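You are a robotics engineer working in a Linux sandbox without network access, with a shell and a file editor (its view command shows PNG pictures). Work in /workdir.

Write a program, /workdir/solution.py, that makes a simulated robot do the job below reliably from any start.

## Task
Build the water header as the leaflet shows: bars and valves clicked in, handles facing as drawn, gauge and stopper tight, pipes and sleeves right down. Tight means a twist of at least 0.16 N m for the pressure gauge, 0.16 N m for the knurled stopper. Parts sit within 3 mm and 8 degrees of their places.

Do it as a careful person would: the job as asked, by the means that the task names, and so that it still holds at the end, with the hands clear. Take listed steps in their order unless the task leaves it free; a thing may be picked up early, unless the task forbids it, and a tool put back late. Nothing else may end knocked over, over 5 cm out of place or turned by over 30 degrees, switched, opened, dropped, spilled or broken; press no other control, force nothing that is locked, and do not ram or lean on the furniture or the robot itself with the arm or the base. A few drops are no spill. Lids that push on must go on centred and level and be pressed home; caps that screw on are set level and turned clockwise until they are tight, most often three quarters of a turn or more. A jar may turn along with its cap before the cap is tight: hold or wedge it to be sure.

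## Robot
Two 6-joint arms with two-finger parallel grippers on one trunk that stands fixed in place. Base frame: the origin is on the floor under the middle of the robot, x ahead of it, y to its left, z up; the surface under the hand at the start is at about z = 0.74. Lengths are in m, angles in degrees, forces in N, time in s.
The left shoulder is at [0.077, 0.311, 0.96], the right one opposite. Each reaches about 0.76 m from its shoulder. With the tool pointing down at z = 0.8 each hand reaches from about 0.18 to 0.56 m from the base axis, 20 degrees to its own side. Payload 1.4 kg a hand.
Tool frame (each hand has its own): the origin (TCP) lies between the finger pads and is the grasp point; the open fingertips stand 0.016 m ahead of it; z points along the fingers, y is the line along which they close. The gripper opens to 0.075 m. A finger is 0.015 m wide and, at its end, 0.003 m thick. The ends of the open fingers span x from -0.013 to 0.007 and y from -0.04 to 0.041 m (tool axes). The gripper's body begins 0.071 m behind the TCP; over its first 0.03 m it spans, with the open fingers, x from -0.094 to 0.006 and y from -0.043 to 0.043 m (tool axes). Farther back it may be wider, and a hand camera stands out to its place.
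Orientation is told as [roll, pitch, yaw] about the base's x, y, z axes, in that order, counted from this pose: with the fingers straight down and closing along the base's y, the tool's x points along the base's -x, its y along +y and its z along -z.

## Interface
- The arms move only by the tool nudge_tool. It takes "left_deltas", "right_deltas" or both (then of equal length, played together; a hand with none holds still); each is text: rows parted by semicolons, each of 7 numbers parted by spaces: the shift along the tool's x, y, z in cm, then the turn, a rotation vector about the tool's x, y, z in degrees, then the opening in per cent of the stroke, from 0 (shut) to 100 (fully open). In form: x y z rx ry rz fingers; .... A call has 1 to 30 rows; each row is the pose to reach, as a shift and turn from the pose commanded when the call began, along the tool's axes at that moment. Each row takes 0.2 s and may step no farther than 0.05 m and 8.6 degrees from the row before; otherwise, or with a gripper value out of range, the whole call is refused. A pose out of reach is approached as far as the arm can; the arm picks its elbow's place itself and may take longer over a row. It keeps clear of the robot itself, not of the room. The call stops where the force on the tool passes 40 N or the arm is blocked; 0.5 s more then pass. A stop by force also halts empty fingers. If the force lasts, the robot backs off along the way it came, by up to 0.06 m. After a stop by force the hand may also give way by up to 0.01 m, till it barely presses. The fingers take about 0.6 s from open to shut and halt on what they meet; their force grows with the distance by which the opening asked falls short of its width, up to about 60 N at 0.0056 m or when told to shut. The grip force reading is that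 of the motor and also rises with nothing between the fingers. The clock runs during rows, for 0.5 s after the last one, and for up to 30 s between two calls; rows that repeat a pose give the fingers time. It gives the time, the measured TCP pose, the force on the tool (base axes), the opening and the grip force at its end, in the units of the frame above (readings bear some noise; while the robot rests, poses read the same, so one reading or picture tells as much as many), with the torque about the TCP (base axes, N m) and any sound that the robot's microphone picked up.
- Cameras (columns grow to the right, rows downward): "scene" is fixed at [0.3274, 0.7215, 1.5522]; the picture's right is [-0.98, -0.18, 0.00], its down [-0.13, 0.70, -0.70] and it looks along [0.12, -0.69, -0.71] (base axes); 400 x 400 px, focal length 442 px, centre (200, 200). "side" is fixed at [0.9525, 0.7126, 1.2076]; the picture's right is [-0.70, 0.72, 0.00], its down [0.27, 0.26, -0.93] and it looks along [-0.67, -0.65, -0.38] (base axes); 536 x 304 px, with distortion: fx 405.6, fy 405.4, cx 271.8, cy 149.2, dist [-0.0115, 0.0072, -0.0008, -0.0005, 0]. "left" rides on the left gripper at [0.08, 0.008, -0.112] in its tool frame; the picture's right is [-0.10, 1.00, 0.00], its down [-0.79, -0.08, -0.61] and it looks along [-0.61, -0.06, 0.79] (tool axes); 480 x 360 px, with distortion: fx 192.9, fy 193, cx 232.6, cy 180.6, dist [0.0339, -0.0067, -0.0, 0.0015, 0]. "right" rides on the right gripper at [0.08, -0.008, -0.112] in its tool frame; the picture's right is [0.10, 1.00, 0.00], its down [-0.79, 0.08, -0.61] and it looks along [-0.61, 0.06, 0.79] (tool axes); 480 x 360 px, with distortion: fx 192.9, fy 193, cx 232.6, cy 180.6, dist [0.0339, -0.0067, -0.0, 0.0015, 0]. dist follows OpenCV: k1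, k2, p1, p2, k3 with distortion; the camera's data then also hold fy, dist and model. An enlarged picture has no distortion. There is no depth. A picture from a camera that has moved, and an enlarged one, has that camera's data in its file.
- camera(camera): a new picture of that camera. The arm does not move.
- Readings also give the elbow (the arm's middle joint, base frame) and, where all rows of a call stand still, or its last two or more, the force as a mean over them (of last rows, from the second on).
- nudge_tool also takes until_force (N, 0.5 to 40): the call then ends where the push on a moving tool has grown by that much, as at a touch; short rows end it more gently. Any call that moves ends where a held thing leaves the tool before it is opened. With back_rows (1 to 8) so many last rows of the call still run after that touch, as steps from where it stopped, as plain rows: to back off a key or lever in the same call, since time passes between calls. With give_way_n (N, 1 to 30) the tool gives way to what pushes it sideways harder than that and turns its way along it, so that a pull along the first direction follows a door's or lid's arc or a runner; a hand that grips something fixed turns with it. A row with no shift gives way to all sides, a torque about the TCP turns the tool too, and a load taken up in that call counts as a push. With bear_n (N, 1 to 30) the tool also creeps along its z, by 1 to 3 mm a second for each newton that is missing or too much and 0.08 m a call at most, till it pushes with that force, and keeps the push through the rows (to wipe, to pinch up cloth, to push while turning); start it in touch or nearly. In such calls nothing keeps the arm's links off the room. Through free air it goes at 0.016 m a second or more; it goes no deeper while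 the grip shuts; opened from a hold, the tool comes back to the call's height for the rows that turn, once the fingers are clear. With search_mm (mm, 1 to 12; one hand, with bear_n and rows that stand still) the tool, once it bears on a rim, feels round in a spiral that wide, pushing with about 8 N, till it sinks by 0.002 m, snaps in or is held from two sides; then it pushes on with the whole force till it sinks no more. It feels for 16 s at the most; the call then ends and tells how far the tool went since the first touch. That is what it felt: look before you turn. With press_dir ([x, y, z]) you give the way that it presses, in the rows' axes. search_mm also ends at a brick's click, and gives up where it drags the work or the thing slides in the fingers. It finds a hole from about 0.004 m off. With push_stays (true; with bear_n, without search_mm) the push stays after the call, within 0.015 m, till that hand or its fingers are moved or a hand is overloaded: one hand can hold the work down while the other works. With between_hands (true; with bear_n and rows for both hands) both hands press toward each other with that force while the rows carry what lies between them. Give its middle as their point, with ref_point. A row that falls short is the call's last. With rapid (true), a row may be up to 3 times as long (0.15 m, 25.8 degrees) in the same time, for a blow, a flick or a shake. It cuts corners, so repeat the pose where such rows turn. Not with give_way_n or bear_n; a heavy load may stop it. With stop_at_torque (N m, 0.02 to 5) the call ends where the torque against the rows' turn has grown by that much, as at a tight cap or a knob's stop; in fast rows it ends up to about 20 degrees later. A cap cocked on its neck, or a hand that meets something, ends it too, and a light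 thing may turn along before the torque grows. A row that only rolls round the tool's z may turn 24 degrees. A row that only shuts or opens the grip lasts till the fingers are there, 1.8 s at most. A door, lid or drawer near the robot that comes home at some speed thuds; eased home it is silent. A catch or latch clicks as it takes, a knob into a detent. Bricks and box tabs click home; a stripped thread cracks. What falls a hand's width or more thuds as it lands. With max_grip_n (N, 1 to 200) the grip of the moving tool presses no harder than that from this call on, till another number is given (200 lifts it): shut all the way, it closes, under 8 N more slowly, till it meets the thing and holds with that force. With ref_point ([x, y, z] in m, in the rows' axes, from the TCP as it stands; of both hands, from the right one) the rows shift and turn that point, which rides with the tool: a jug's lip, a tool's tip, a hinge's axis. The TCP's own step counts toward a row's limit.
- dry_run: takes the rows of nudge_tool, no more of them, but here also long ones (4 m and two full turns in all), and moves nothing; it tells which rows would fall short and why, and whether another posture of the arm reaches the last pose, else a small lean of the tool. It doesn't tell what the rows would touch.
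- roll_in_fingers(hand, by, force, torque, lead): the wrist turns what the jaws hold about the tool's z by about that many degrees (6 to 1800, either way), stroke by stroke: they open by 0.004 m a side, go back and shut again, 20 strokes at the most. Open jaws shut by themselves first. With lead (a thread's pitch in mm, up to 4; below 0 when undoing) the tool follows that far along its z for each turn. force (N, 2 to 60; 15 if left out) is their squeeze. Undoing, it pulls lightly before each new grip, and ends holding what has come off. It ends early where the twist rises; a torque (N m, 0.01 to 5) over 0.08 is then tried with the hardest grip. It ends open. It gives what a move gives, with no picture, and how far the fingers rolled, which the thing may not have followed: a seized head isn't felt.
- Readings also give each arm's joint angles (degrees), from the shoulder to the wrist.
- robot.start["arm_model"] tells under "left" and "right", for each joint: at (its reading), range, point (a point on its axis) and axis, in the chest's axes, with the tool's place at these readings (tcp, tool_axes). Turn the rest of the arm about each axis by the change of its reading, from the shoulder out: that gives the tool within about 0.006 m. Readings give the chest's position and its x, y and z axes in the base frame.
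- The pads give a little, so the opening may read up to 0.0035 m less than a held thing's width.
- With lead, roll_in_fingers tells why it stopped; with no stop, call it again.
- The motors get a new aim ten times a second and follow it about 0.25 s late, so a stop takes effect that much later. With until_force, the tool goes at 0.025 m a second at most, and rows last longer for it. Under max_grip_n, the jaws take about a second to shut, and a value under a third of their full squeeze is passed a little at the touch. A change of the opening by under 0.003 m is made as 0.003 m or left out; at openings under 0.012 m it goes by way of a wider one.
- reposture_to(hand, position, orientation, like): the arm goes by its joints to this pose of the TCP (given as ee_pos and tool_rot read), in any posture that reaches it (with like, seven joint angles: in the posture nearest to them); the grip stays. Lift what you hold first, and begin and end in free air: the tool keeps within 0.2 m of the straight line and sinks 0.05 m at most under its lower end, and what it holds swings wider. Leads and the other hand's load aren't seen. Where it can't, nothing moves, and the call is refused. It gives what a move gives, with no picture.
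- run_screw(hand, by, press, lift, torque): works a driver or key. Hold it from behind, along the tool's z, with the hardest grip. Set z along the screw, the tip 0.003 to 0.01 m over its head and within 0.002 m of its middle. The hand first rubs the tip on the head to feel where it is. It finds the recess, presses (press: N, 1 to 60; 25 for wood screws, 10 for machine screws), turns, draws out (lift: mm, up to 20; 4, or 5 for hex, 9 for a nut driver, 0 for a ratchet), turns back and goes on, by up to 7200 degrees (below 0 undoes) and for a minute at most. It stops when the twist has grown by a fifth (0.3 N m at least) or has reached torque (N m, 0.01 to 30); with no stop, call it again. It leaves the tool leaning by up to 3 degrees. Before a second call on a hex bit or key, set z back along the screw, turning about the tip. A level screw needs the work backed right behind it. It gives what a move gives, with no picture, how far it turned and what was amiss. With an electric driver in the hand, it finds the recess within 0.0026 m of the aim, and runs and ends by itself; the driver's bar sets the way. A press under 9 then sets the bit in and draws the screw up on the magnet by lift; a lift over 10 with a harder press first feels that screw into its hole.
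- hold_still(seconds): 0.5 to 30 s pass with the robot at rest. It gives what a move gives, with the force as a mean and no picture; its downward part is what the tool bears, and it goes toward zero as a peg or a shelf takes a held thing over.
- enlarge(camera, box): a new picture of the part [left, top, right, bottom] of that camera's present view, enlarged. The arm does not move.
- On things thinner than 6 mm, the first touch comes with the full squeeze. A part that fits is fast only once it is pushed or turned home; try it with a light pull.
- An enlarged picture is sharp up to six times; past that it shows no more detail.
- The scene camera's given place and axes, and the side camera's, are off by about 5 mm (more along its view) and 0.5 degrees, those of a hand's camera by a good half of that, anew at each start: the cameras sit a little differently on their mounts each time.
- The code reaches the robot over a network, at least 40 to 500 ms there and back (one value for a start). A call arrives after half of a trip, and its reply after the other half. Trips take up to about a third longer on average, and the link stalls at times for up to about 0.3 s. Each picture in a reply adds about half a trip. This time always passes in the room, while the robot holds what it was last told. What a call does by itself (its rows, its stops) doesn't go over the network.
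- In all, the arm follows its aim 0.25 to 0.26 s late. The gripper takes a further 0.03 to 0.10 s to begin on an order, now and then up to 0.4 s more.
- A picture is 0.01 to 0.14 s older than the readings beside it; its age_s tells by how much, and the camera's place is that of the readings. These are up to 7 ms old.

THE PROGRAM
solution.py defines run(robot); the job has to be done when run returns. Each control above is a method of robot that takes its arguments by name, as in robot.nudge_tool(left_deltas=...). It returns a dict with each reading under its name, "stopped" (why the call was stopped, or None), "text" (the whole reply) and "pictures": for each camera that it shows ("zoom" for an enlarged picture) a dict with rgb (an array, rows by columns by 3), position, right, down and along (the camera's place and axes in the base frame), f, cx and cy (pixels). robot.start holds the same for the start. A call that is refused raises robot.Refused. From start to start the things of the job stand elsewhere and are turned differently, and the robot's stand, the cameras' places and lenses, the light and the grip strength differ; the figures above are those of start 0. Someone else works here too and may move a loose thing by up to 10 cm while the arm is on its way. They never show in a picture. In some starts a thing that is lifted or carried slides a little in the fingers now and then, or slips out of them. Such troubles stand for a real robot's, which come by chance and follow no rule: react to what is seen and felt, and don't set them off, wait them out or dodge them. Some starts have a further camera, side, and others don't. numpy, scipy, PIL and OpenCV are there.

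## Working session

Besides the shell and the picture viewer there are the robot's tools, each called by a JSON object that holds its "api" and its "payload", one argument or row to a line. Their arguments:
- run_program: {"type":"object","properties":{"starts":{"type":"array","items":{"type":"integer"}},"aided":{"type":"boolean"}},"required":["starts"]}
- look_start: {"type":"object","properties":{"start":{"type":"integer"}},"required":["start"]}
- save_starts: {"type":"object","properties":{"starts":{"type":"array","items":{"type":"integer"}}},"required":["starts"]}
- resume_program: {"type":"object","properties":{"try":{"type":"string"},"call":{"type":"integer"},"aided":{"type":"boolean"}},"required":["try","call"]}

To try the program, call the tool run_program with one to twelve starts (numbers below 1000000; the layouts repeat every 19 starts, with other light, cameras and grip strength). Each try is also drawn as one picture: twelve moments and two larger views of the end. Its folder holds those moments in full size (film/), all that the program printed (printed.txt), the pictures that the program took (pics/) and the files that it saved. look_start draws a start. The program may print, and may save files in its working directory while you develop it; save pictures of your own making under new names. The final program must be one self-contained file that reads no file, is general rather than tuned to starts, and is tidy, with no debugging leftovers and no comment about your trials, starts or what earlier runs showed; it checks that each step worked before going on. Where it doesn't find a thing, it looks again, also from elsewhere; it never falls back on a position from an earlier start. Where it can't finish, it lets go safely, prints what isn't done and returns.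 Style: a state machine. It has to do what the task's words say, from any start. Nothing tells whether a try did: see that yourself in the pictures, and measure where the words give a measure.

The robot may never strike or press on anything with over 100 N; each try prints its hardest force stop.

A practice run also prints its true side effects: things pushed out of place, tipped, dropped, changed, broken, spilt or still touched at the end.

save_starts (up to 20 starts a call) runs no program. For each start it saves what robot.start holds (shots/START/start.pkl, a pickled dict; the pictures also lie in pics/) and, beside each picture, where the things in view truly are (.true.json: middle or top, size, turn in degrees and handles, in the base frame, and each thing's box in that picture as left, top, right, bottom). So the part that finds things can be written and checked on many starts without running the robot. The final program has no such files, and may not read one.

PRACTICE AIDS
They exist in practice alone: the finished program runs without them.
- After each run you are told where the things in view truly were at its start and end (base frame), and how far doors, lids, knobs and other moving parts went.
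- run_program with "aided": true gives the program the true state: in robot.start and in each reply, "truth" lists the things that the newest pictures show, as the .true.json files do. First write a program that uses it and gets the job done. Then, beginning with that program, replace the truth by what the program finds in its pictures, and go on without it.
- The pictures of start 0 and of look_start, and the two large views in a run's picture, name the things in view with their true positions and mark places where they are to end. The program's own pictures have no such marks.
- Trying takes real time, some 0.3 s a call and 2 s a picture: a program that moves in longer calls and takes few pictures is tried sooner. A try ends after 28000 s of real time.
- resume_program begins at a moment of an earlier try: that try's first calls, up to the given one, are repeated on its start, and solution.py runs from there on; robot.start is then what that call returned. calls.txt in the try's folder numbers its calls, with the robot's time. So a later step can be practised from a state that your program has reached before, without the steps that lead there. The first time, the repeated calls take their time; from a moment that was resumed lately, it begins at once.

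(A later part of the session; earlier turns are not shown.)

```bash
cd /workdir; cat src/30_vision.py dev.py
```

```text
# ---------------------------------------------------------------- pictures

def colour_features(rgb):
    """Redness, blueness and brightness on log scales."""
    logs = np.log(np.maximum(rgb, 0) + np.float32(8))
    return np.stack([logs[..., 0] - logs[..., 1], logs[..., 2] - logs[..., 1], logs.mean(-1)], -1)


class View:
    """A picture without distortion, and the pose of the camera on its mount."""

    def __init__(self, picture, mount=None):
        self.f, self.centre = picture["f"], np.array([picture["cx"], picture["cy"]]) - 0.5
        self.rgb = np.asarray(picture["rgb"], np.float32)
        self.size = np.array(self.rgb.shape[1::-1])
        if "dist" in picture:
            lens, ideal = (np.array([[self.f, 0, self.centre[0]], [0, fy, self.centre[1]], [0, 0, 1]])
                           for fy in (picture["fy"], self.f))
            maps = cv2.initUndistortRectifyMap(lens, np.array(picture["dist"], float), None, ideal,
                                               tuple(self.size), cv2.CV_32FC1)
            self.rgb = cv2.remap(self.rgb, *maps, cv2.INTER_CUBIC, borderMode=cv2.BORDER_REPLICATE)
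        self.frame = pose(picture["position"], nearest_turn(np.c_[picture["right"], picture["down"], picture["along"]]))
        self.mount, self.tint, self.blurred = mount, np.zeros(3), {}

    @property
    def eye(self):
        return self.frame[:3, 3]

    def project(self, points):
        local = (points - self.eye) @ self.frame[:3, :3]
        depth = np.maximum(local[..., 2], 1e-4)
        return local[..., :2] * (self.f / depth)[..., None] + self.centre, depth

    def rays(self, pixels):
        flat = (pixels - self.centre) / self.f
        return unit(np.concatenate([flat, np.ones_like(flat[..., :1])], -1)) @ self.frame[:3, :3].T

    def holds(self, pixels, margin=3):
        return ((pixels > margin) & (pixels < self.size - 1 - margin)).all(-1)

    def box_round(self, points):
        """A box of the picture's proportions that holds some points, or None if they aren't in view."""
        pixels = self.project(np.asarray(points))[0]
        if not self.holds(pixels.mean(0), 10):
            return None
        low, high = pixels.min(0) - 8, pixels.max(0) + 8
        half = self.size / 2 * np.clip(((high - low) / self.size).max(), 1 / 5, 0.7)
        middle = np.clip((low + high) / 2, half + 1, self.size - half - 1)
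        return [int(n) for n in np.r_[middle - half, middle + half]]

    def sample(self, pixels, blur):
        blur = round(2 * blur) / 2 + 0.2
        if blur not in self.blurred:
            self.blurred[blur] = cv2.GaussianBlur(self.rgb, (0, 0), blur)
        return cv2.remap(self.blurred[blur], pixels.astype(np.float32), None, cv2.INTER_LINEAR,
                         borderMode=cv2.BORDER_REPLICATE)

    def likeness(self, rgb):
        """For each colour, its row in the table LIKENESS."""
        cells = (colour_features(rgb) - self.tint - COLOUR_LOW) / COLOUR_STEP + 0.5
        return np.ravel_multi_index(tuple(np.moveaxis(cells.astype(int), -1, 0)), COLOUR_CELLS, mode="clip")


def nearest_turn(matrix):
    u, _, v = np.linalg.svd(matrix)
    return u @ v


class Outline:
    """The edges that a scene should show in a view, and the evidence across each of them."""

    STEPS = 14

    def __init__(self, view, scene, wanted):
        self.view, self.scene = view, scene
        rows = [np.zeros((0, 8))]
        pixels, depth = view.project(scene.centre)
        shown = view.holds(pixels, -(2 * view.f * scene.reach / depth)[:, None])
        for i in np.nonzero(shown & (scene.crisp > 0) & wanted[scene.owner])[0]:
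            rows.append(self.candidates(i))
        rows = np.vstack(rows)
        pixels, depth = view.project(rows[:, :3])
        along = (view.project(rows[:, :3] + 1e-4 * rows[:, 3:6])[0] - pixels) * (depth / view.f / 1e-4)[:, None]
        keep = view.holds(pixels, 4) & (depth > 0.04) & (norm(along) > 0.3)
        rows, pixels, depth, along = rows[keep], pixels[keep], depth[keep], along[keep]
        solid, scale = rows[:, 6].astype(int), view.f / depth
        across = unit(along) @ [[0, 1], [-1, 0]]
        side = np.maximum(1.0, 0.6 * MM * scale)
        one, two = (scene.cast(view.eye, view.rays(pixels + s * side[:, None] * across)) for s in (-1, 1))
        front = norm(rows[:, :3] - view.eye) - 2 * MM - 3 * side / scale
        keep = (one[1] == solid) | (two[1] == solid)
        for hit in (one, two):
            keep &= (hit[1] == solid) | (hit[0] > front)
        step = abs(one[0] - two[0]) > 4 * MM + 6 * side / scale
        keep &= (one[2] != two[2]) | step | ((one[3] * two[3]).sum(1) < 0.7)
        self.points, self.pixels, self.across = rows[keep, :3], pixels[keep], across[keep]
        self.solid, self.scale, self.owner = solid[keep], scale[keep], scene.owner[solid[keep]]
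        self.materials = np.c_[one[2], two[2]][keep]
        self.own = np.c_[one[1] == solid, two[1] == solid][keep]
        self.plain = self.materials[:, 0] == self.materials[:, 1]
        self.length = (rows[:, 7] * np.minimum(norm(along), 1))[keep] * scene.crisp[self.solid]
        self.length *= np.where(self.plain, 0.35, 1)
        slope = ((self.pixels - view.centre) * self.across).sum(1) / view.f
        self.pull = (np.c_[self.across, -slope] * self.scale[:, None]) @ view.frame[:3, :3].T

    def candidates(self, i):
        """Rows of point, direction, solid and length for the edges of a solid that face the camera."""
        solid, frame = self.scene.solids[i], self.scene.frame[i]
        eye = (self.view.eye - frame[:3, 3]) @ frame[:3, :3]
        stride = int(np.clip(max(3.5 * norm(eye) / self.view.f, solid.reach / 25) / MM, 2, 9))
        edges = solid.edges[stride // 2::stride]
        sight = eye - edges[:, :3]
        edges = edges[((sight * edges[:, 6:9]).sum(1) > 0) | ((sight * edges[:, 9:]).sum(1) > 0), :6]
        if 0 < solid.radius < norm(eye[:2]):
            count = int(2 * solid.half[2] / (stride * MM))
            levels = np.outer((np.arange(count) - (count - 1) / 2) * stride * MM, Z)
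            for sign in (-1, 1):
                angle = np.arctan2(eye[1], eye[0]) + sign * np.arccos(solid.radius / norm(eye[:2]))
                line = levels + solid.radius * np.array([np.cos(angle), np.sin(angle), 0])
                edges = np.vstack([edges, np.c_[line, np.tile(Z, (count, 1))]])
        return np.c_[carry(frame, edges[:, :3]), edges[:, 3:] @ frame[:3, :3].T,
                     np.tile([i, stride * MM], (len(edges), 1))]

    def measure(self, reach):
        """Looks for edges up to reach (pixels, for each point) to both sides."""
        view, n = self.view, self.STEPS
        self.step = np.clip(reach / (n - 4), np.maximum(0.6, 0.2 * MM * self.scale), None)
        self.evidence = self.offsets = np.zeros((len(self.points), 2 * n - 5))
        if not len(self.points):
            return
        line = self.pixels[:, None] + (np.arange(-n, n + 1) * self.step[:, None])[..., None] * self.across[:, None]
        aside = (self.across @ [[0, 1], [-1, 0]] * np.maximum(1.2, 0.6 * MM * self.scale)[:, None])[:, None]
        lanes = [view.sample(line + s * aside, 0.45 * np.median(self.step) + 0.2) for s in (-1, 0, 1)]
        colours = sum(lanes) / 3
        level = colours[:, 1:-1].mean(-1) + 25
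        slope = norm(colours[:, 2:] - colours[:, :-2])
        drift = norm(lanes[2] - lanes[0])[:, 1:-1] * (self.step[:, None] / norm(aside))
        left, middle, right = slope[:, 1:-3], slope[:, 2:-2], slope[:, 3:-1]
        contrast = (np.maximum(slope - 1.2 * drift, 0) / level)[:, 2:-2]
        peak = (middle >= left) & (middle > right)
        cells = view.likeness(colours)
        before, after = cells[:, :-6], cells[:, 6:]
        first, second = self.materials[:, :1], self.materials[:, 1:]
        floor = np.where(self.own, 0.15, 0.5)
        fits = (np.maximum(LIKENESS[before, first], floor[:, :1]) * np.maximum(LIKENESS[after, second], floor[:, 1:]))
        spills = np.maximum(LIKENESS[after, first] - LIKENESS[after, second],
                            LIKENESS[before, second] - LIKENESS[before, first])
        self.evidence = peak * contrast ** 2 / (contrast ** 2 + 0.07 ** 2) * fits * (1 - 0.7 * np.clip(spills, 0, 1))
        fine = np.clip((left - right) / (2 * (left - 2 * middle + right) - 1e-6), -0.5, 0.5)
        self.offsets = (np.arange(3 - n, n - 2) + fine) * self.step[:, None]

    def match(self, shift, width):
        """For edges shifted by so many pixels: where their evidence lies, and how much there is."""
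        weights = self.evidence * np.exp(-0.5 * ((self.offsets - shift[:, None]) / width[:, None]) ** 2)
        sharp = weights ** 2
        best = weights.max(1, initial=0)
        return (sharp * self.offsets).sum(1) / (sharp.sum(1) + 1e-12), best * 1.25 / (best + 0.25)

    def profile(self, width):
        """Evidence as a function of the shift in steps, widened for a coarse search."""
        n = self.evidence.shape[1]
        kernel = np.exp(-0.5 * ((np.arange(-2, n + 2)[:, None] - np.arange(n)) / width) ** 2)
        kernel[[0, -1]] = 0
        return (self.evidence[:, None] * kernel).max(2, initial=0) * self.length[:, None]


class Fit:
    """Moves the camera mounts and the bodies, as far as their covariances allow, onto the edges seen."""

    def __init__(self, views, bodies, wanted=None):
        self.views, self.bodies = views, bodies
        self.wanted = np.array([wanted is None or b in wanted for b in bodies])
        nodes = [v.mount for v in views] + [b for b, w in zip(bodies, self.wanted) if w and self.in_sight(b)]
        self.nodes = [n for n in dict.fromkeys(nodes) if n is not None and n.cov is not None]
        self.slots = {n: slice(6 * i, 6 * i + 6) for i, n in enumerate(self.nodes)}
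        self.prior = np.zeros((6 * len(self.nodes),) * 2)
        for node, slot in self.slots.items():
            self.prior[slot, slot] = np.linalg.inv(node.cov)
        self.moved = np.zeros(len(self.prior))
        self.cov = np.linalg.inv(self.prior)

    def in_sight(self, body):
        for view in self.views:
            pixel, depth = view.project(body.middle)
            if view.holds(pixel, -1.5 * view.f * body.shape.size / depth):
                return True
        return False

    def run(self, searches=1, rounds=2):
        for i in range(searches):
            self.observe(self.cov * 0.2 ** i, 2.6)
            self.apply(self.settle(self.search(0.45 ** i), (1.6, 1.2)))
        for i in range(rounds):
            self.observe(self.cov, 0)
            self.apply(self.settle(0 * self.moved, (3, 2, 1.5, 1.5) if i == 0 else (2, 1.5, 1.3)))
        return self

    def commit(self):
        """Keeps what was learnt as the bodies' new covariances."""
        for node, slot in self.slots.items():
            node.cov = self.posterior[slot, slot] + 0.02 * (node.cov - self.posterior[slot, slot])
        return self

    def observe(self, cov, sigmas):
        scene = Scene(self.bodies)
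        self.outlines = [Outline(view, scene, self.wanted) for view in self.views]
        self.slopes = [self.slope(outline) for outline in self.outlines]
        for outline, slope in zip(self.outlines, self.slopes):
            outline.measure(sigmas * np.sqrt(np.maximum((slope @ cov * slope).sum(1), 0)))

    def slope(self, outline):
        """How far each edge point moves across itself for each twist of each node."""
        out = np.zeros((len(outline.points), len(self.moved)))
        for node, slot in self.slots.items():
            rides = np.array([b is node or b.holder is node for b in self.bodies], float)
            sign = (rides - (outline.view.mount is node))[outline.owner]
            rows = np.nonzero(sign)[0]
            pull = outline.pull[rows] * sign[rows, None]
            out[rows, slot] = np.c_[pull, np.cross(outline.points[rows] - node.middle, pull)]
        return out

    def search(self, spread):
        """A random search, node by node, for the twists with the most evidence."""
        slope = np.vstack([s / o.step[:, None] for s, o in zip(self.slopes, self.outlines)]).astype(np.float32)
        profiles = [np.vstack([o.profile(width) for o in self.outlines]) for width in (2.0, 1.0)]
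        twist, last = 0 * self.moved, profiles[0].shape[1] - 1
        for node, slot in self.slots.items():
            rows = np.nonzero(slope[:, slot].any(1))[0]
            stride = 1 + len(rows) // 500
            rows = rows[::stride]
            base = slope[rows] @ twist + last / 2 + 0.5
            root, best = np.linalg.cholesky(node.cov) * spread, np.zeros((1, 6))
            for size, count, profile in ((1.1, 700, 0), (0.4, 300, 0), (0.2, 200, 1), (0.1, 200, 1)):
                tries = np.vstack([best, best[RNG.integers(len(best), size=count)]
                                   + size * RNG.normal(size=(count, 6)) @ root.T])
                cells = np.clip(base + tries.astype(np.float32) @ slope[rows, slot].T, 0, last).astype(int)
                gain = profiles[profile][rows, cells].sum(1) * stride / (4 * MM)
                total = tries + self.moved[slot]
                best = tries[np.argsort(0.3 * (total @ self.prior[slot, slot] * total).sum(1) - gain)[:8]]
            twist[slot] = best[0]
        return twist

    def settle(self, twist, widths):
        for width in widths:
            matrix, vector = self.prior.copy(), -self.prior @ self.moved
            found, length = np.zeros((2, len(self.bodies)))
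            for outline, slope in zip(self.outlines, self.slopes):
                offset, share = outline.match(slope @ twist, width * outline.step + 0.15 * MM * outline.scale)
                noise = (0.4 * outline.step) ** 2 + 0.3 ** 2 + (0.2 * MM * outline.scale) ** 2
                outline.offset, outline.share = offset, share
                outline.weight = share * outline.length / (8 * MM) / noise
                matrix += slope.T * outline.weight @ slope
                vector += slope.T @ (outline.weight * offset)
                found += np.bincount(outline.owner, share * outline.length, len(found))
                length += np.bincount(outline.owner, outline.length, len(found))
            twist = np.linalg.solve(matrix, vector)
        self.posterior = np.linalg.inv(matrix)
        for i in np.nonzero(self.wanted)[0]:
            self.bodies[i].seen, self.bodies[i].support = length[i], found[i] / (length[i] + 1e-9)
        return twist

    def apply(self, twist):
        self.moved += twist
        for node, slot in reversed(self.slots.items()):
            motion = twist_about(twist[slot], node.middle)
            riders = [b for b in self.bodies if b.holder is node] + [v for v in self.views if v.mount is node]
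            for thing in [node] + riders:
                thing.frame = motion @ thing.frame


"""dev helpers: exec(open('/workdir/dev.py').read())"""
import glob, json, pickle, os, time, sys
for _f in sorted(glob.glob('/workdir/src/*.py')): exec(compile(open(_f).read(),_f,'exec'))
np.set_printoptions(precision=2,suppress=True,linewidth=170)
def load_pic(f):
    c=json.load(open(f[:-4]+'.json')); c['rgb']=cv2.imread(f)[...,::-1]; return c
def draw(view,bodies,k=1,outline=None,text=''):
    im=cv2.resize(np.clip(view.rgb[...,::-1],0,255).astype('u1'),None,fx=k,fy=k,interpolation=cv2.INTER_CUBIC)
    o=outline or Outline(view,Scene(bodies),np.ones(len(bodies),bool))
    sh=getattr(o,'share',np.ones(len(o.points)))
    for p,s in zip((o.pixels+.5)*k-.5,sh):
        cv2.circle(im,(int(p[0]*16),int(p[1]*16)),10,(0,255,0) if s>.4 else (255,0,255),-1,cv2.LINE_AA,4)
    cv2.putText(im,text,(3,12),0,.42,(255,255,0))
    return im
def sheet(ims,cols,out='/workdir/tmp/m.png'):
    h=max(i.shape[0] for i in ims); w=max(i.shape[1] for i in ims); M=np.zeros((-(-len(ims)//cols)*h,cols*w,3),'u1')
    for k,i in enumerate(ims): r,c=divmod(k,cols); M[r*h:r*h+i.shape[0],c*w:c*w+i.shape[1]]=i
    cv2.imwrite(out,M)
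```

```bash
cd /workdir; cat src/40_plan.py src/45_cell.py exp/measure0.py exp/t_plan.py
```

```text
# ---------------------------------------------------------------- ways and grasps

def clearances(arm, frames, opening, scene, load=None):
    """For each tool frame, the least room between the arm and the scene (30 mm at most)."""
    out = [np.zeros(0)]
    for start in range(0, len(frames), 200):
        points, radii = arm.probes(frames[start:start + 200], opening, load)
        wide = radii > 10 * MM
        out.append(np.minimum((scene.distance(points[:, wide], 0.075) - radii[wide]).min(1),
                              (scene.distance(points[:, ~wide], 0.034) - radii[~wide]).min(1)))
    return np.minimum(np.concatenate(out), 0.03)


class Router:
    """Finds a path of joint readings that keeps an arm and its load clear of a scene."""

    ROOM = 22 * MM

    def __init__(self, arm, scene):
        self.arm, self.scene, self.load = arm, scene, arm.load()
        self.opening = max(arm.width, arm.opening)

    def room(self, path):
        return clearances(self.arm, self.arm.model.frame(path), self.opening, self.scene, self.load)

    def raised(self, q, height):
        """The highest of a few poses straight above q that is within reach."""
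        frames = shifted(self.arm.model.frame(q), np.outer([1, 0.7, 0.4], height * Z))
        return next((p for p in self.arm.model.joints(frames) if slack(p) > 2 * DEG), q)

    def leg(self, a, b):
        frames = tool_frame(self.arm.hand, np.linspace(a, b, 9))
        steps = difference(frames[1:], frames[:-1])
        length = np.maximum(norm(steps[:, :3]), 0.3 * norm(steps[:, 3:])).sum()
        return np.linspace(a, b, int(length / 0.011) + 2)[1:]

    def candidates(self, start, goal):
        yield []
        for first, second in ((0.04, 0.04), (0.09, 0.04), (0.04, 0.09), (0.1, 0.1), (0.17, 0.17)):
            yield [self.raised(start, first), self.raised(goal, second)]
        for i in range(40):
            ends = [self.raised(q, RNG.uniform(0.02, 0.12)) for q in (start, goal)]
            middle = np.mean(ends, 0) - np.array([0, 15, 0, 0, 0, 0]) * DEG + RNG.normal(size=6) * (8 + i / 2) * DEG
            if slack(middle) > 3 * DEG:
                yield [ends[0], middle, ends[1]]

    def route(self, start, goal):
        ends = self.room(np.array([start, goal]))
        best, least = None, 12 * MM
        for stops in self.candidates(start, goal):
            stops = [start] + stops + [goal]
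            path = np.vstack([self.leg(a, b) for a, b in zip(stops, stops[1:])])
            index = np.arange(len(path))
            needed = np.minimum(self.ROOM, np.minimum(ends[0] + 2 * MM * index, ends[1] + 2 * MM * index[::-1]) - MM)
            room = self.room(path)
            lack = (needed - room).max()
            if lack < least and (room > np.minimum(needed, 8 * MM) - 2 * MM).all():
                best, least = self.thinned(path, room), lack
            if least <= 0:
                break
        return best

    @staticmethod
    def thinned(path, room):
        """Fewer, longer rows where there is room; short ones near things and at the end."""
        chosen = [len(path) - 1]
        while chosen[-1] > 0:
            near = room[max(chosen[-1] - 6, 0):chosen[-1] + 4].min()
            chosen.append(max(chosen[-1] - int(np.clip(near / (7 * MM), 1, min(4, len(chosen)))), 0))
        return path[chosen[::-1]]


class Grips:
    """The ways to hold a shape: tool frames in its frame, the widths held, and a cost for each.

    Grips of one family differ only by a turn about the shape's z.
    """

    def __init__(self, shape, rings):
        frames, self.width, self.cost, self.family = (np.concatenate(column) for column in zip(*rings))
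        own, free = Scene([Body("part", shape, pose())]), np.zeros(len(frames), bool)
        for width in np.unique(self.width):
            rows = self.width == width
            points = np.vstack([(FINGER_PROBES[:, :3] + (width / 2 + MM) * Y) * [1, side, 1] for side in (-1, 1)])
            gaps = own.distance(carry(frames[rows], np.vstack([points, PROBES[3][:, :3]])), 0.04)
            beside = own.distance(carry(frames[rows] @ pose(-4 * MM * X), points[::2]), 0.01).min(1)
            behind = own.distance(carry(frames[rows] @ pose(3 * MM * (X + Z)), points[::2]), 0.01).min(1)
            free[rows] = (gaps[:, :len(points)].min(1) > 0) & (gaps[:, len(points):] > PROBES[3][:, 3] + 3 * MM).all(1)
            self.cost[rows] += 1.0 * (np.minimum(beside, behind) < 0)
        self.frames, self.width, self.cost = frames[free], self.width[free], self.cost[free]
        self.family = np.unique(self.family[free], axis=0, return_inverse=True)[1].ravel()


def ring(centre, width, depth, cost=0.0, azimuths=range(0, 360, 15), axes=np.eye(3)):
    """Grips round an axis through a centre (mm), which comes to lie depth ahead of the TCP."""
    azimuth, tilt = (a.ravel() for a in np.meshgrid(np.array(azimuths), np.arange(-172.5, 181, 7.5)))
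    frames = (pose(np.array(centre) * MM, axes) @ leaning(np.zeros(3), azimuth * DEG, tilt * DEG)
              @ pose(np.array([4 - depth / 4, 0, -depth]) * MM))
    same = np.ones(len(frames))
    return frames, width * MM * same, cost * same, np.c_[tilt, np.outer(same, np.r_[centre, depth, width])]


def bar_grips(colour):
    across, upright = (90, 270), turn(90 * DEG * X)
    rings = [ring((0, y, 3), 28, 3, abs(y - 8) / 40, across) for y in (-22, 8, 38)]
    rings += [ring((0, y, 22), 23, 9, 0.5 + abs(y - 8) / 40) for y in port_places(colour) if y < 50]
    rings += [ring((0, 10 if colour == BLUE else -22, 0), 28, 0, 0.3, across, turn(90 * DEG * Y))]
    return Grips(BARS[colour], rings)


VALVE_RINGS = [ring((0, 0, 41), 23, 3), ring((0, 0, 44), 23, 9, 0.3), ring((0, 0, 31), 23.5, 3, 0.2),
               ring((0, 0, 58), 11, 7, 1.0)]
PIPE_RINGS = [ring((0, 0, 40), 15.5, 0), ring((0, 0, 58), 15.5, 3, 0.3), ring((0, 0, 22), 15.5, 3, 0.3)]
GRIPS = {SLEEVE: Grips(SLEEVE, [ring((0, 0, z), 18.5, 9, 0.1 * abs(z - 8)) for z in (5, 8, 11)]),
         STOPPER: Grips(STOPPER, [ring((0, 0, 23), 27.5, depth, depth / 20) for depth in (3, 9)]),
         GAUGE: Grips(GAUGE, [ring((0, 0, 31), 44, depth, depth / 20) for depth in (2, 8)])}
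for _colour in (RED, BLUE):
    GRIPS[BARS[_colour]] = bar_grips(_colour)
    GRIPS[VALVES[_colour]] = Grips(VALVES[_colour], VALVE_RINGS)
    GRIPS[PIPES[_colour]] = Grips(PIPES[_colour], PIPE_RINGS)

JAW_ROOM, BACK_OFF = 16 * MM, 35 * MM


def grasp_costs(arm, frame, grips, chosen, scene, lift):
    """What it costs to hold a part at a frame by each of the chosen grips; infinite where it can't be done."""
    costs, rows = np.full(len(grips.cost), np.inf), np.nonzero(chosen)[0]
    tools = frame @ grips.frames[rows]
    backed = tools @ pose(-BACK_OFF * Z)
    free = np.min([slack(arm.model.joints(f)) for f in (tools, backed, shifted(tools, lift * Z))], 0)
    keep = (free > 4 * DEG) & (tools[:, 2, 2] < 0.3)
    for width in np.unique(grips.width[rows[keep]]):
        some = np.nonzero(keep & (grips.width[rows] == width))[0]
        room = clearances(arm, tools[some], width + JAW_ROOM, scene)
        some, room = some[room > 0], room[room > 0]
        room = np.minimum(room, clearances(arm, backed[some], width + JAW_ROOM, scene))
        cost = (np.clip(1 - room / (9 * MM), 0, 1) ** 2 * 4 + np.clip(1 - free[some] / (20 * DEG), 0, 1) ** 2 * 3
                + 0.8 * (1 + tools[some, 2, 2]) + 0.3 * abs(arm.model.joints(tools[some])[:, 4:]).sum(1))
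        costs[rows[some]] = np.where(room > 0, cost, np.inf)
    return costs


# ---------------------------------------------------------------- moving and looking

class Setback(Exception):
    """A step went wrong in a way that a new attempt may mend."""


class Cell:
    """The robot's two arms, and what is known of the things round them."""

    def __init__(self, robot):
        self.robot = robot
        self.arms = [Arm(hand, robot.start) for hand in HANDS]
        self.bench = Body("bench", BENCH_TOP, pose(BENCH_Z * Z))
        self.things = [self.bench, Body("trunk", TRUNK, pose())]
        self.stopped, self.text = None, ""

    def other(self, arm):
        return self.arms[arm is self.arms[0]]

    def obstacles(self, arm, without=(), with_other=True):
        bodies = [b for b in self.things if b is not arm.held and b not in without]
        return Scene(bodies + (self.other(arm).bodies if with_other else []))

    # ---- moving

    def call(self, control, **arguments):
        reply = getattr(self.robot, control)(**arguments)
        for arm in self.arms:
            arm.read(reply)
        self.stopped, self.text = reply["stopped"], reply["text"]

    def command(self, arm, poses, **options):
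        """Plays commanded poses. After a stop, or a control that steers by itself, the arm's aim isn't known."""
        poses = arm.paced(poses)
        for start in range(0, len(poses), 30):
            part = poses[start:start + 30]
            self.call("nudge_tool", **{arm.hand + "_deltas": arm.rows(part)}, **options)
            arm.sent = part[-1]
            if self.stopped or "bear_n" in options:
                arm.sent, arm.astray = arm.reading, True
            if self.stopped:
                return

    def follow(self, arm, path, **options):
        """Moves along a path of joint readings."""
        poses = arm.commands(path)
        self.command(arm, np.concatenate([poses, poses[-1:]]), **options)

    def glide(self, arm, *frames, step=12 * MM, **options):
        """Moves the true hand in straight lines through frames."""
        path, last = [], arm.frame
        for frame in frames:
            gap = difference(frame, last)
            count = int(max(norm(gap[:3]), 0.2 * norm(gap[3:])) / step) + 1
            path.extend(blend(last, frame, np.arange(1, count + 1) / count))
            last = frame
        self.follow(arm, arm.model.joints(np.array(path)), **options)

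    def grip(self, arm, opening, force=200):
        arm.opening = opening
        self.command(arm, [arm.sent], max_grip_n=force)

    def regain_aim(self, arm):
        """Gives the arm an absolute aim where it stands."""
        angles = Rotation.from_matrix(arm.reading[:3, :3] @ DOWN).as_euler("xyz", degrees=True)
        aim = arm.reading
        self.call("reposture_to", hand=arm.hand, position=aim[:3, 3].tolist(), orientation=angles.tolist())
        arm.sent, arm.astray = aim, False

    def travel(self, arm, frame):
        """Moves the hand to a frame by a way that keeps clear of everything."""
        if arm.astray:
            self.regain_aim(arm)
        path = Router(arm, self.obstacles(arm)).route(arm.q, arm.model.joints(frame))
        if path is None:
            raise Setback("no free way for the %s arm" % arm.hand)
        self.follow(arm, path)
        if self.stopped:
            raise Setback("the %s arm was stopped on its way" % arm.hand)

    # ---- looking

    def snap(self, arm, box=None):
        if box is None:
            picture = self.robot.camera(camera=arm.hand)["pictures"][arm.hand]
        else:
            picture = self.robot.enlarge(camera=arm.hand, box=box)["pictures"]["zoom"]
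        view = View(picture, arm.palm)
        arm.take(view.frame @ inverse(CAMERA[arm.hand]))
        view.frame = arm.frame @ arm.camera
        return view

    def fit(self, arm, view, searches=1, wanted=None):
        """Fits the hands and the things to a view, and keeps what is learnt."""
        before = [each.palm.middle for each in self.arms], [each.frame for each in self.arms]
        for each in self.arms:
            each.palm.cov = each.model.doubt(each.q)
        other = self.other(arm)
        bodies = self.things + arm.bodies[:3] + other.bodies
        fit = Fit([view], bodies, self.things if wanted is None else wanted).run(searches).commit()
        for each, middle, frame in zip(self.arms, *before):
            if each.palm in fit.slots:
                if each.held:
                    each.hold(each.held)
                each.model.learn(each.q, np.r_[each.palm.middle - middle, difference(each.frame, frame)[3:]], each.palm.cov)
                each.arrange(each.model.frame(each.q))
        return fit

    def look(self, arm, points=None, searches=1):
        """Takes a picture with a hand's camera, and an enlarged one of some points."""
        view = self.snap(arm)
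        self.fit(arm, view, searches)
        box = None if points is None else view.box_round(points)
        if box:
            self.fit(arm, self.snap(arm, box), 0)
        return view

    def calibrate_camera(self, arm, views):
        """Finds where the camera sits on the hand, from views of the fingers at several openings."""
        mount = Body("camera", CAMERA_BOX, CAMERA[arm.hand] @ pose(-CAMERA_BOX.middle), doubt(3, 4.5, 0.25, 0.25))
        for searches in (2, 0):
            for view, width in views:
                fingers = [Body("finger", FINGERS[side], pose(side * width / 2 * Y)) for side in (-1, 1)]
                view.mount, view.frame = mount, mount.frame @ pose(CAMERA_BOX.middle)
                Fit([view], fingers + [Body("palm", PALM, pose())]).run(searches).commit()
                mount.cov = mount.cov * 1.5
                searches = 0
        arm.camera = view.frame
        return min(finger.support for finger in fingers)


exec(open('/workdir/dev.py').read())
def yawed(x,y,z,a): return pose([x,y,z],turn(Z*a*DEG))
def truth_frame(shape,c,yaw): 
    R=turn(Z*(yaw+90)*DEG); return pose(np.array(c)-R@shape.middle,R)
def scene17():
    B=[Body('bench',BENCH_TOP,pose([0,0,.74])),Body('board',BOARD,yawed(.5504,.0845,.74,0),doubt(5,.01,.01,1))]
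    T=yawed(.4665,-.231,.74,-1.4); B.append(Body('tray',PARTS_TRAY,T,doubt(3,.01,.01,1)))
    B.append(Body('ptray',PIPE_TRAY,yawed(.4678,.4263,.74,7.5),doubt(6,.01,.01,1)))
    for t in json.load(open('/workdir/shots/17/pics/000_scene.true.json'))['things']:
        n=t['name']; col=RED if('red' in n or 'hot' in n) else BLUE
        s=PIPES[col] if 'pipe' in n else SLEEVE if 'sleeve' in n else BARS[col] if 'bar' in n else VALVES[col]
        F=truth_frame(s,t['centre'],t['yaw'])
        if 'cold' in n: R=F[:3,:3]@turn(Y*-90*DEG); F=pose(np.array(t['centre'])-R@s.middle,R)
        B.append(Body(n,s,F,doubt(.35,.1,.1,.5)))
    B.append(Body('gauge',GAUGE,T@pose([.075,.05,.006]),doubt(3,2,1,1))); B.append(Body('stopper',STOPPER,T@pose([.075,-.05,.006]),doubt(3,2,1,1)))
    return B
CAM={h:pose([.08,s*.008,-.112],nearest_turn(np.c_[[-s*.0995,.995,0],[-.788,-s*.0788,-.611],[-.608,-s*.0608,.7917]])) for h,s in(('left',1),('right',-1))}
def groups(d,last=80):
    G=[]
    for f in sorted(glob.glob(d+'/pics/*.png')):
        n=os.path.basename(f)
        if n[:3]=='000' or int(n[:3])>last: continue
        if 'zoom' not in n: G.append((n[4:-4],[]))
        G[-1][1].append(f)
    return G
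def hand(view,h,w=.075):
    T=view.frame@inverse(CAM[h]); palm=Body('palm',PALM,T,doubt(5,5,2.5,2.5))
    return [palm]+[Body('finger',FINGERS[s],T@pose([0,s*w/2,0]),None,palm) for s in(-1,1)]
if __name__=='__main__':
    B=scene17(); ims=[]
    for h,fs in groups('/workdir/runs/007_start17'):
        v=View(load_pic(fs[0])); H=hand(v,h); v.mount=H[0]; T0=H[0].frame; t=time.time()
        covs=[b.cov for b in B]
        for b in B: b.cov=None
        f=Fit([v],B+H,B).run(3,1)
        for b,c in zip(B,covs): b.cov=c
        d=difference(H[0].frame,T0); print(h,d[:3]/MM,d[3:]/DEG,round(time.time()-t,2),len(f.outlines[0].points))
        ims.append(draw(v,B+H,text=fs[0][-14:]))
    sheet(ims,4)
import time; t=time.time()
exec(open('/workdir/exp/measure0.py').read().split("if __name__")[0]); print('load',time.time()-t,{k:len(g.cost) for k,g in enumerate(GRIPS.values())})
class R: start=pickle.load(open('/workdir/shots/17/start.pkl','rb'))
c=Cell(R); B=scene17(); c.things+=B[1:]; board=B[1]
def desc(T): z=T[:3,2]; return 'az %4.0f tilt %3.0f camz %3.0f'%(np.arctan2(z[1],z[0])/DEG,np.arccos(-z[2])/DEG,T[2,0]/DEG)
for col,name in((RED,'hot water bar'),(BLUE,'cold water bar')):
    part=[b for b in B if b.name==name][0]; g=GRIPS[part.shape]; goal=board.frame@pose(np.array([BAR_ROW[col],0,BAR_SEAT[col]+14])*MM)
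    for arm in c.arms:
        t=time.time(); sc=c.obstacles(arm,[part],False); a=grasp_costs(arm,part.frame,g,g.cost<9,sc,.04); b=grasp_costs(arm,goal,g,g.cost<9,sc,.04)
        tot=a+b+g.cost; print(name,arm.hand,np.isfinite(a).sum(),np.isfinite(b).sum(),np.isfinite(tot).sum(),round(time.time()-t,2))
        for i in np.argsort(b+g.cost)[:4]: print('   goal',round(b[i],2),g.cost[i],g.frames[i][:3,3]/MM,desc(goal@g.frames[i]),arm.model.joints(goal@g.frames[i])/DEG)
        for i in np.argsort(tot)[:2]: print('   both',round(tot[i],2),g.frames[i][:3,3]/MM,desc(part.frame@g.frames[i]),desc(goal@g.frames[i]))
```

View /workdir/start0/pics/000_scene.png

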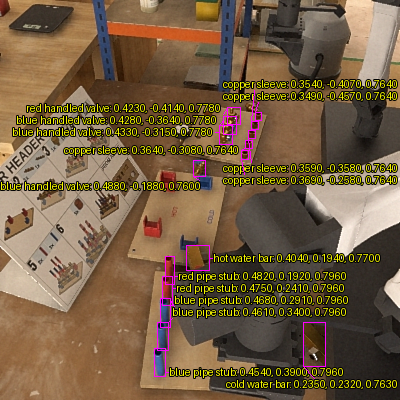

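```bash
cd /workdir; ls data/close17/pics | grep png | tr '\n' ' '; cat tmp/mont.py; cat exp/base0.py | head -70; cat shots/17/pics/000_scene.true.json | head -60
```

```text
000_left.png 000_right.png 000_scene.png 000_side.png 002_right.png 003_zoom.png 004_zoom.png 005_zoom.png 006_zoom.png 009_right.png 010_zoom.png 011_zoom.png 012_zoom.png 013_zoom.png 015_right.png 016_zoom.png 017_zoom.png 018_zoom.png 019_zoom.png 020_zoom.png 023_right.png 024_zoom.png 025_zoom.png 026_zoom.png 027_zoom.png 028_zoom.png 030_right.png 031_zoom.png 032_zoom.png 033_zoom.png 034_zoom.png 038_left.png 039_zoom.png 040_zoom.png 041_zoom.png 042_zoom.png 045_left.png 046_zoom.png 047_zoom.png 048_zoom.png 050_left.png 051_zoom.png 052_zoom.png 053_zoom.png 054_zoom.png 057_left.png 058_zoom.png 059_zoom.png 060_zoom.png 062_left.png 063_zoom.png 064_zoom.png 065_zoom.png 068_left.png 069_zoom.png 070_zoom.png 071_zoom.png 072_zoom.png 073_zoom.png 075_left.png 076_zoom.png 077_zoom.png 078_zoom.png 079_zoom.png 080_zoom.png 084_right.png 085_zoom.png 089_right.png 090_zoom.png 092_right.png 093_zoom.png 095_right.png 096_zoom.png 098_right.png 099_zoom.png import cv2, numpy as np, sys
def mont(files,out,cols=2,scale=1.0):
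    ims=[cv2.imread(f) for f in files]
    ims=[cv2.resize(i,None,fx=scale,fy=scale,interpolation=cv2.INTER_CUBIC) for i in ims]
    h=max(i.shape[0] for i in ims); w=max(i.shape[1] for i in ims)
    rows=(len(ims)+cols-1)//cols
    M=np.zeros((rows*h,cols*w,3),np.uint8)
    for k,i in enumerate(ims):
        r,c=divmod(k,cols)
        M[r*h:r*h+i.shape[0],c*w:c*w+i.shape[1]]=i
        cv2.putText(M,files[k][-28:],(c*w+3,r*h+12),cv2.FONT_HERSHEY_SIMPLEX,0.4,(0,255,0),1)
    cv2.imwrite(out,M)
if __name__=='__main__':
    mont(sys.argv[4:],sys.argv[1],int(sys.argv[2]),float(sys.argv[3]))
import numpy as np, pickle, json, time, cv2, os
from scipy.spatial.transform import Rotation as Rot
D=np.pi/180
R0=np.diag([-1.,1,-1])
def rpy(r): return Rot.from_euler('xyz',r,degrees=True).as_matrix()@R0
def rx(a): c,s=np.cos(a),np.sin(a); return np.array([[1,0,0],[0,c,-s],[0,s,c]])
def ry(a): c,s=np.cos(a),np.sin(a); return np.array([[c,0,s],[0,1,0],[-s,0,c]])
def rz(a): c,s=np.cos(a),np.sin(a); return np.array([[c,-s,0],[s,c,0],[0,0,1]])
def pose(p,R): T=np.eye(4); T[:3,:3]=R; T[:3,3]=p; return T
BASE={'left':np.array([.06,.3,.96]),'right':np.array([.06,-.3,.96])}
L1,L2,L3,BEND=.264,.25224,.074,np.arctan2(.06,.245)
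TOOL=np.array([.044,0,.1663])
LO=np.array([-148,-88,2,-88,-88,-118])*D; HI=np.array([148,118,175,88,88,118])*D
def fk(h,q):
    Rz=rz(q[0]); a=[q[1],q[1]+q[2]-BEND,q[1]+q[2]+q[3]]
    W=BASE[h]+Rz@np.array([.02+L1*np.sin(a[0])+L2*np.sin(a[1])+L3*np.sin(a[2]),0,L1*np.cos(a[0])+L2*np.cos(a[1])+L3*np.cos(a[2])])
    R=Rz@ry(a[2])@rx(q[4])@rz(q[5])
    return pose(W+R@TOOL,R)
def ik(h,T):
    W=T[:3,3]-T[:3,:3]@TOOL-BASE[h]; a=np.arctan2(W[1],W[0]); M=rz(-a)@T[:3,:3]
    s=np.arcsin(-M[1,2]); p=np.arctan2(M[0,2],M[2,2])%(2*np.pi); r=np.arctan2(M[1,0],M[1,1])
    x=np.hypot(W[0],W[1])-.02-L3*np.sin(p); z=W[2]-L3*np.cos(p)
    c=(x*x+z*z-L1*L1-L2*L2)/(2*L1*L2)
    if abs(c)>.985: return None
    e=np.arccos(c); q1=np.arctan2(x,z)-np.arctan2(L2*np.sin(e),L1+L2*np.cos(e))
    q=np.array([a,q1,e+BEND,p-q1-e-BEND,s,r])
    return q if (q>LO+2*D).all() and (q<HI-2*D).all() else None
class A:
    def __init__(s,robot):
        s.r=robot; s.last=robot.start; s.log=[]
        s.cmd={h:s.meas(h) for h in('left','right')}; s.g={'left':100,'right':100}
    def meas(s,h): return pose(s.last[h+'_ee_pos'],rpy(s.last[h+'_tool_rot']))
    def play(s,paths,g=None,**kw):
        n=max(len(p) for p in paths.values()); args={}
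        for h,p in paths.items():
            if g is not None: s.g[h]=g
            p=p+[p[-1]]*(n-len(p)); rows=[]
            for T in p:
                d=np.linalg.inv(s.cmd[h])@T
                rows.append('%.3f %.3f %.3f %.3f %.3f %.3f %.1f'%(*(d[:3,3]*100),*Rot.from_matrix(d[:3,:3]).as_rotvec(degrees=True),s.g[h]))
            args[h+'_deltas']=';'.join(rows); s.cmd[h]=p[-1]
        t=time.time()
        s.last=s.r.nudge_tool(**args,**kw)
        s.log.append(('move',dict(s.cmd),{k:v for k,v in s.last.items() if k not in('pictures',)},time.time()-t))
        if s.last['stopped']: print('STOPPED',s.last['stopped'])
    def jpath(s,h,T,hold=1):
        q0=ik(h,s.cmd[h]); q1=ik(h,T)
        if q1 is None: print('unreachable',h,T[:3,3]); return [s.cmd[h]]
        for n in range(1,30):
            P=[fk(h,q0+(q1-q0)*k/n) for k in range(n+1)]
            if all(np.linalg.norm(a[:3,3]-b[:3,3])<.048 and Rot.from_matrix(a[:3,:3].T@b[:3,:3]).magnitude()<8.4*D for a,b in zip(P,P[1:])): break
        return P[1:]+[P[-1]]*hold
    def go(s,g=None,**t): s.play({h:s.jpath(h,T) for h,T in t.items()},g)
    def pic(s,cam,box=None):
        t=time.time()
        r=s.r.camera(camera=cam) if box is None else s.r.enlarge(camera=cam,box=[int(b) for b in box])
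        p=list(r['pictures'].values())[0]
        s.log.append(('pic',cam,box,{k:v for k,v in p.items() if k!='rgb'},{k:v for k,v in s.last.items() if k not in('pictures','text','arm_model')},time.time()-t))
        return p
    def save(s): pickle.dump(s.log,open('log.pkl','wb'))
def aim(h,p,tilt,dyaw=0,roll=0):
    az=np.arctan2(p[1]-BASE[h][1],p[0]-BASE[h][0])+dyaw*D
    return pose(p,rz(az)@ry(-tilt*D)@R0@rz(roll*D))
{"time_s": 0.0, "things": [{"name": "blue pipe stub", "centre": [0.524, 0.539, 0.796], "size": [0.016, 0.016, 0.08], "yaw": -82.0, "tilt": 0, "foot_top_z": [0.756, 0.836], "box": [88, 305, 103, 320]}, {"name": "copper sleeve", "centre": [0.389, -0.329, 0.764], "size": [0.02, 0.02, 0.016], "yaw": -91.0, "tilt": 0, "foot_top_z": [0.756, 0.772], "box": [284, 91, 291, 99]}, {"name": "blue pipe stub", "centre": [0.53, 0.49, 0.796], "size": [0.016, 0.016, 0.08], "yaw": -82.0, "tilt": 0, "foot_top_z": [0.756, 0.836], "box": [99, 285, 113, 301]}, {"name": "copper sleeve", "centre": [0.391, -0.279, 0.764], "size": [0.02, 0.02, 0.016], "yaw": -91.0, "tilt": 0, "foot_top_z": [0.756, 0.772], "box": [277, 101, 284, 109]}, {"name": "blue pipe stub", "centre": [0.537, 0.44, 0.796], "size": [0.016, 0.016, 0.08], "yaw": -82.0, "tilt": 0, "foot_top_z": [0.756, 0.836], "box": [109, 265, 122, 282]}, {"name": "copper sleeve", "centre": [0.392, -0.229, 0.764], "size": [0.02, 0.02, 0.016], "yaw": -91.0, "tilt": 0, "foot_top_z": [0.756, 0.772], "box": [271, 112, 278, 120]}, {"name": "red pipe stub", "centre": [0.543, 0.391, 0.796], "size": [0.016, 0.016, 0.08], "yaw": -82.0, "tilt": 0, "foot_top_z": [0.756, 0.836], "box": [118, 246, 130, 264]}, {"name": "copper sleeve", "centre": [0.393, -0.179, 0.764], "size": [0.02, 0.02, 0.016], "yaw": -91.0, "tilt": 0, "foot_top_z": [0.756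, 0.772], "box": [265, 122, 272, 131]}, {"name": "red pipe stub", "centre": [0.55, 0.341, 0.796], "size": [0.016, 0.016, 0.08], "yaw": -82.0, "tilt": 0, "foot_top_z": [0.756, 0.836], "box": [127, 229, 138, 247]}, {"name": "copper sleeve", "centre": [0.394, -0.129, 0.764], "size": [0.02, 0.02, 0.016], "yaw": -91.0, "tilt": 0, "foot_top_z": [0.756, 0.772], "box": [258, 134, 265, 142]}, {"name": "cold water bar", "centre": [0.389, 0.289, 0.77], "size": [0.246, 0.028, 0.042], "yaw": 75.0, "tilt": 90, "foot_top_z": [0.756, 0.784], "box": [162, 220, 235, 293]}, {"name": "blue handled valve", "centre": [0.463, -0.131, 0.778], "size": [0.029, 0.036, 0.068], "yaw": -91.0, "tilt": 0, "foot_top_z": [0.744, 0.812], "box": [235, 117, 248, 133]}, {"name": "blue handled valve", "centre": [0.462, -0.181, 0.778], "size": [0.029, 0.036, 0.068], "yaw": -91.0, "tilt": 0, "foot_top_z": [0.744, 0.812], "box": [242, 106, 255, 122]}, {"name": "blue handled valve", "centre": [0.461, -0.231, 0.778], "size": [0.029, 0.036, 0.068], "yaw": -91.0, "tilt": 0, "foot_top_z": [0.744, 0.812], "box": [249, 95, 262, 111]}, {"name": "hot water bar", "centre": [0.462, 0.431, 0.777], "size": [0.196, 0.028, 0.042], "yaw": -82.0, "tilt": 0, "foot_top_z": [0.756, 0.798], "box": [124, 249, 166, 328]}, {"name": "red handled valve", "centre": [0.459, -0.281, 0.778], "size": [0.029, 0.036, 0.068], "yaw": -91.0, "tilt": 0, "foot_top_z": [0.744, 0.812], "box": [256, 85, 269, 101]}]}
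```

```bash
cd /workdir; P=data/close17/pics; python tmp/mont.py tmp/m.png 3 1.0 $P/002_right.png $P/015_right.png $P/030_right.png $P/038_left.png $P/050_left.png $P/062_left.png $P/075_left.png $P/089_right.png $P/090_zoom.png
```

```text
(no output)
```

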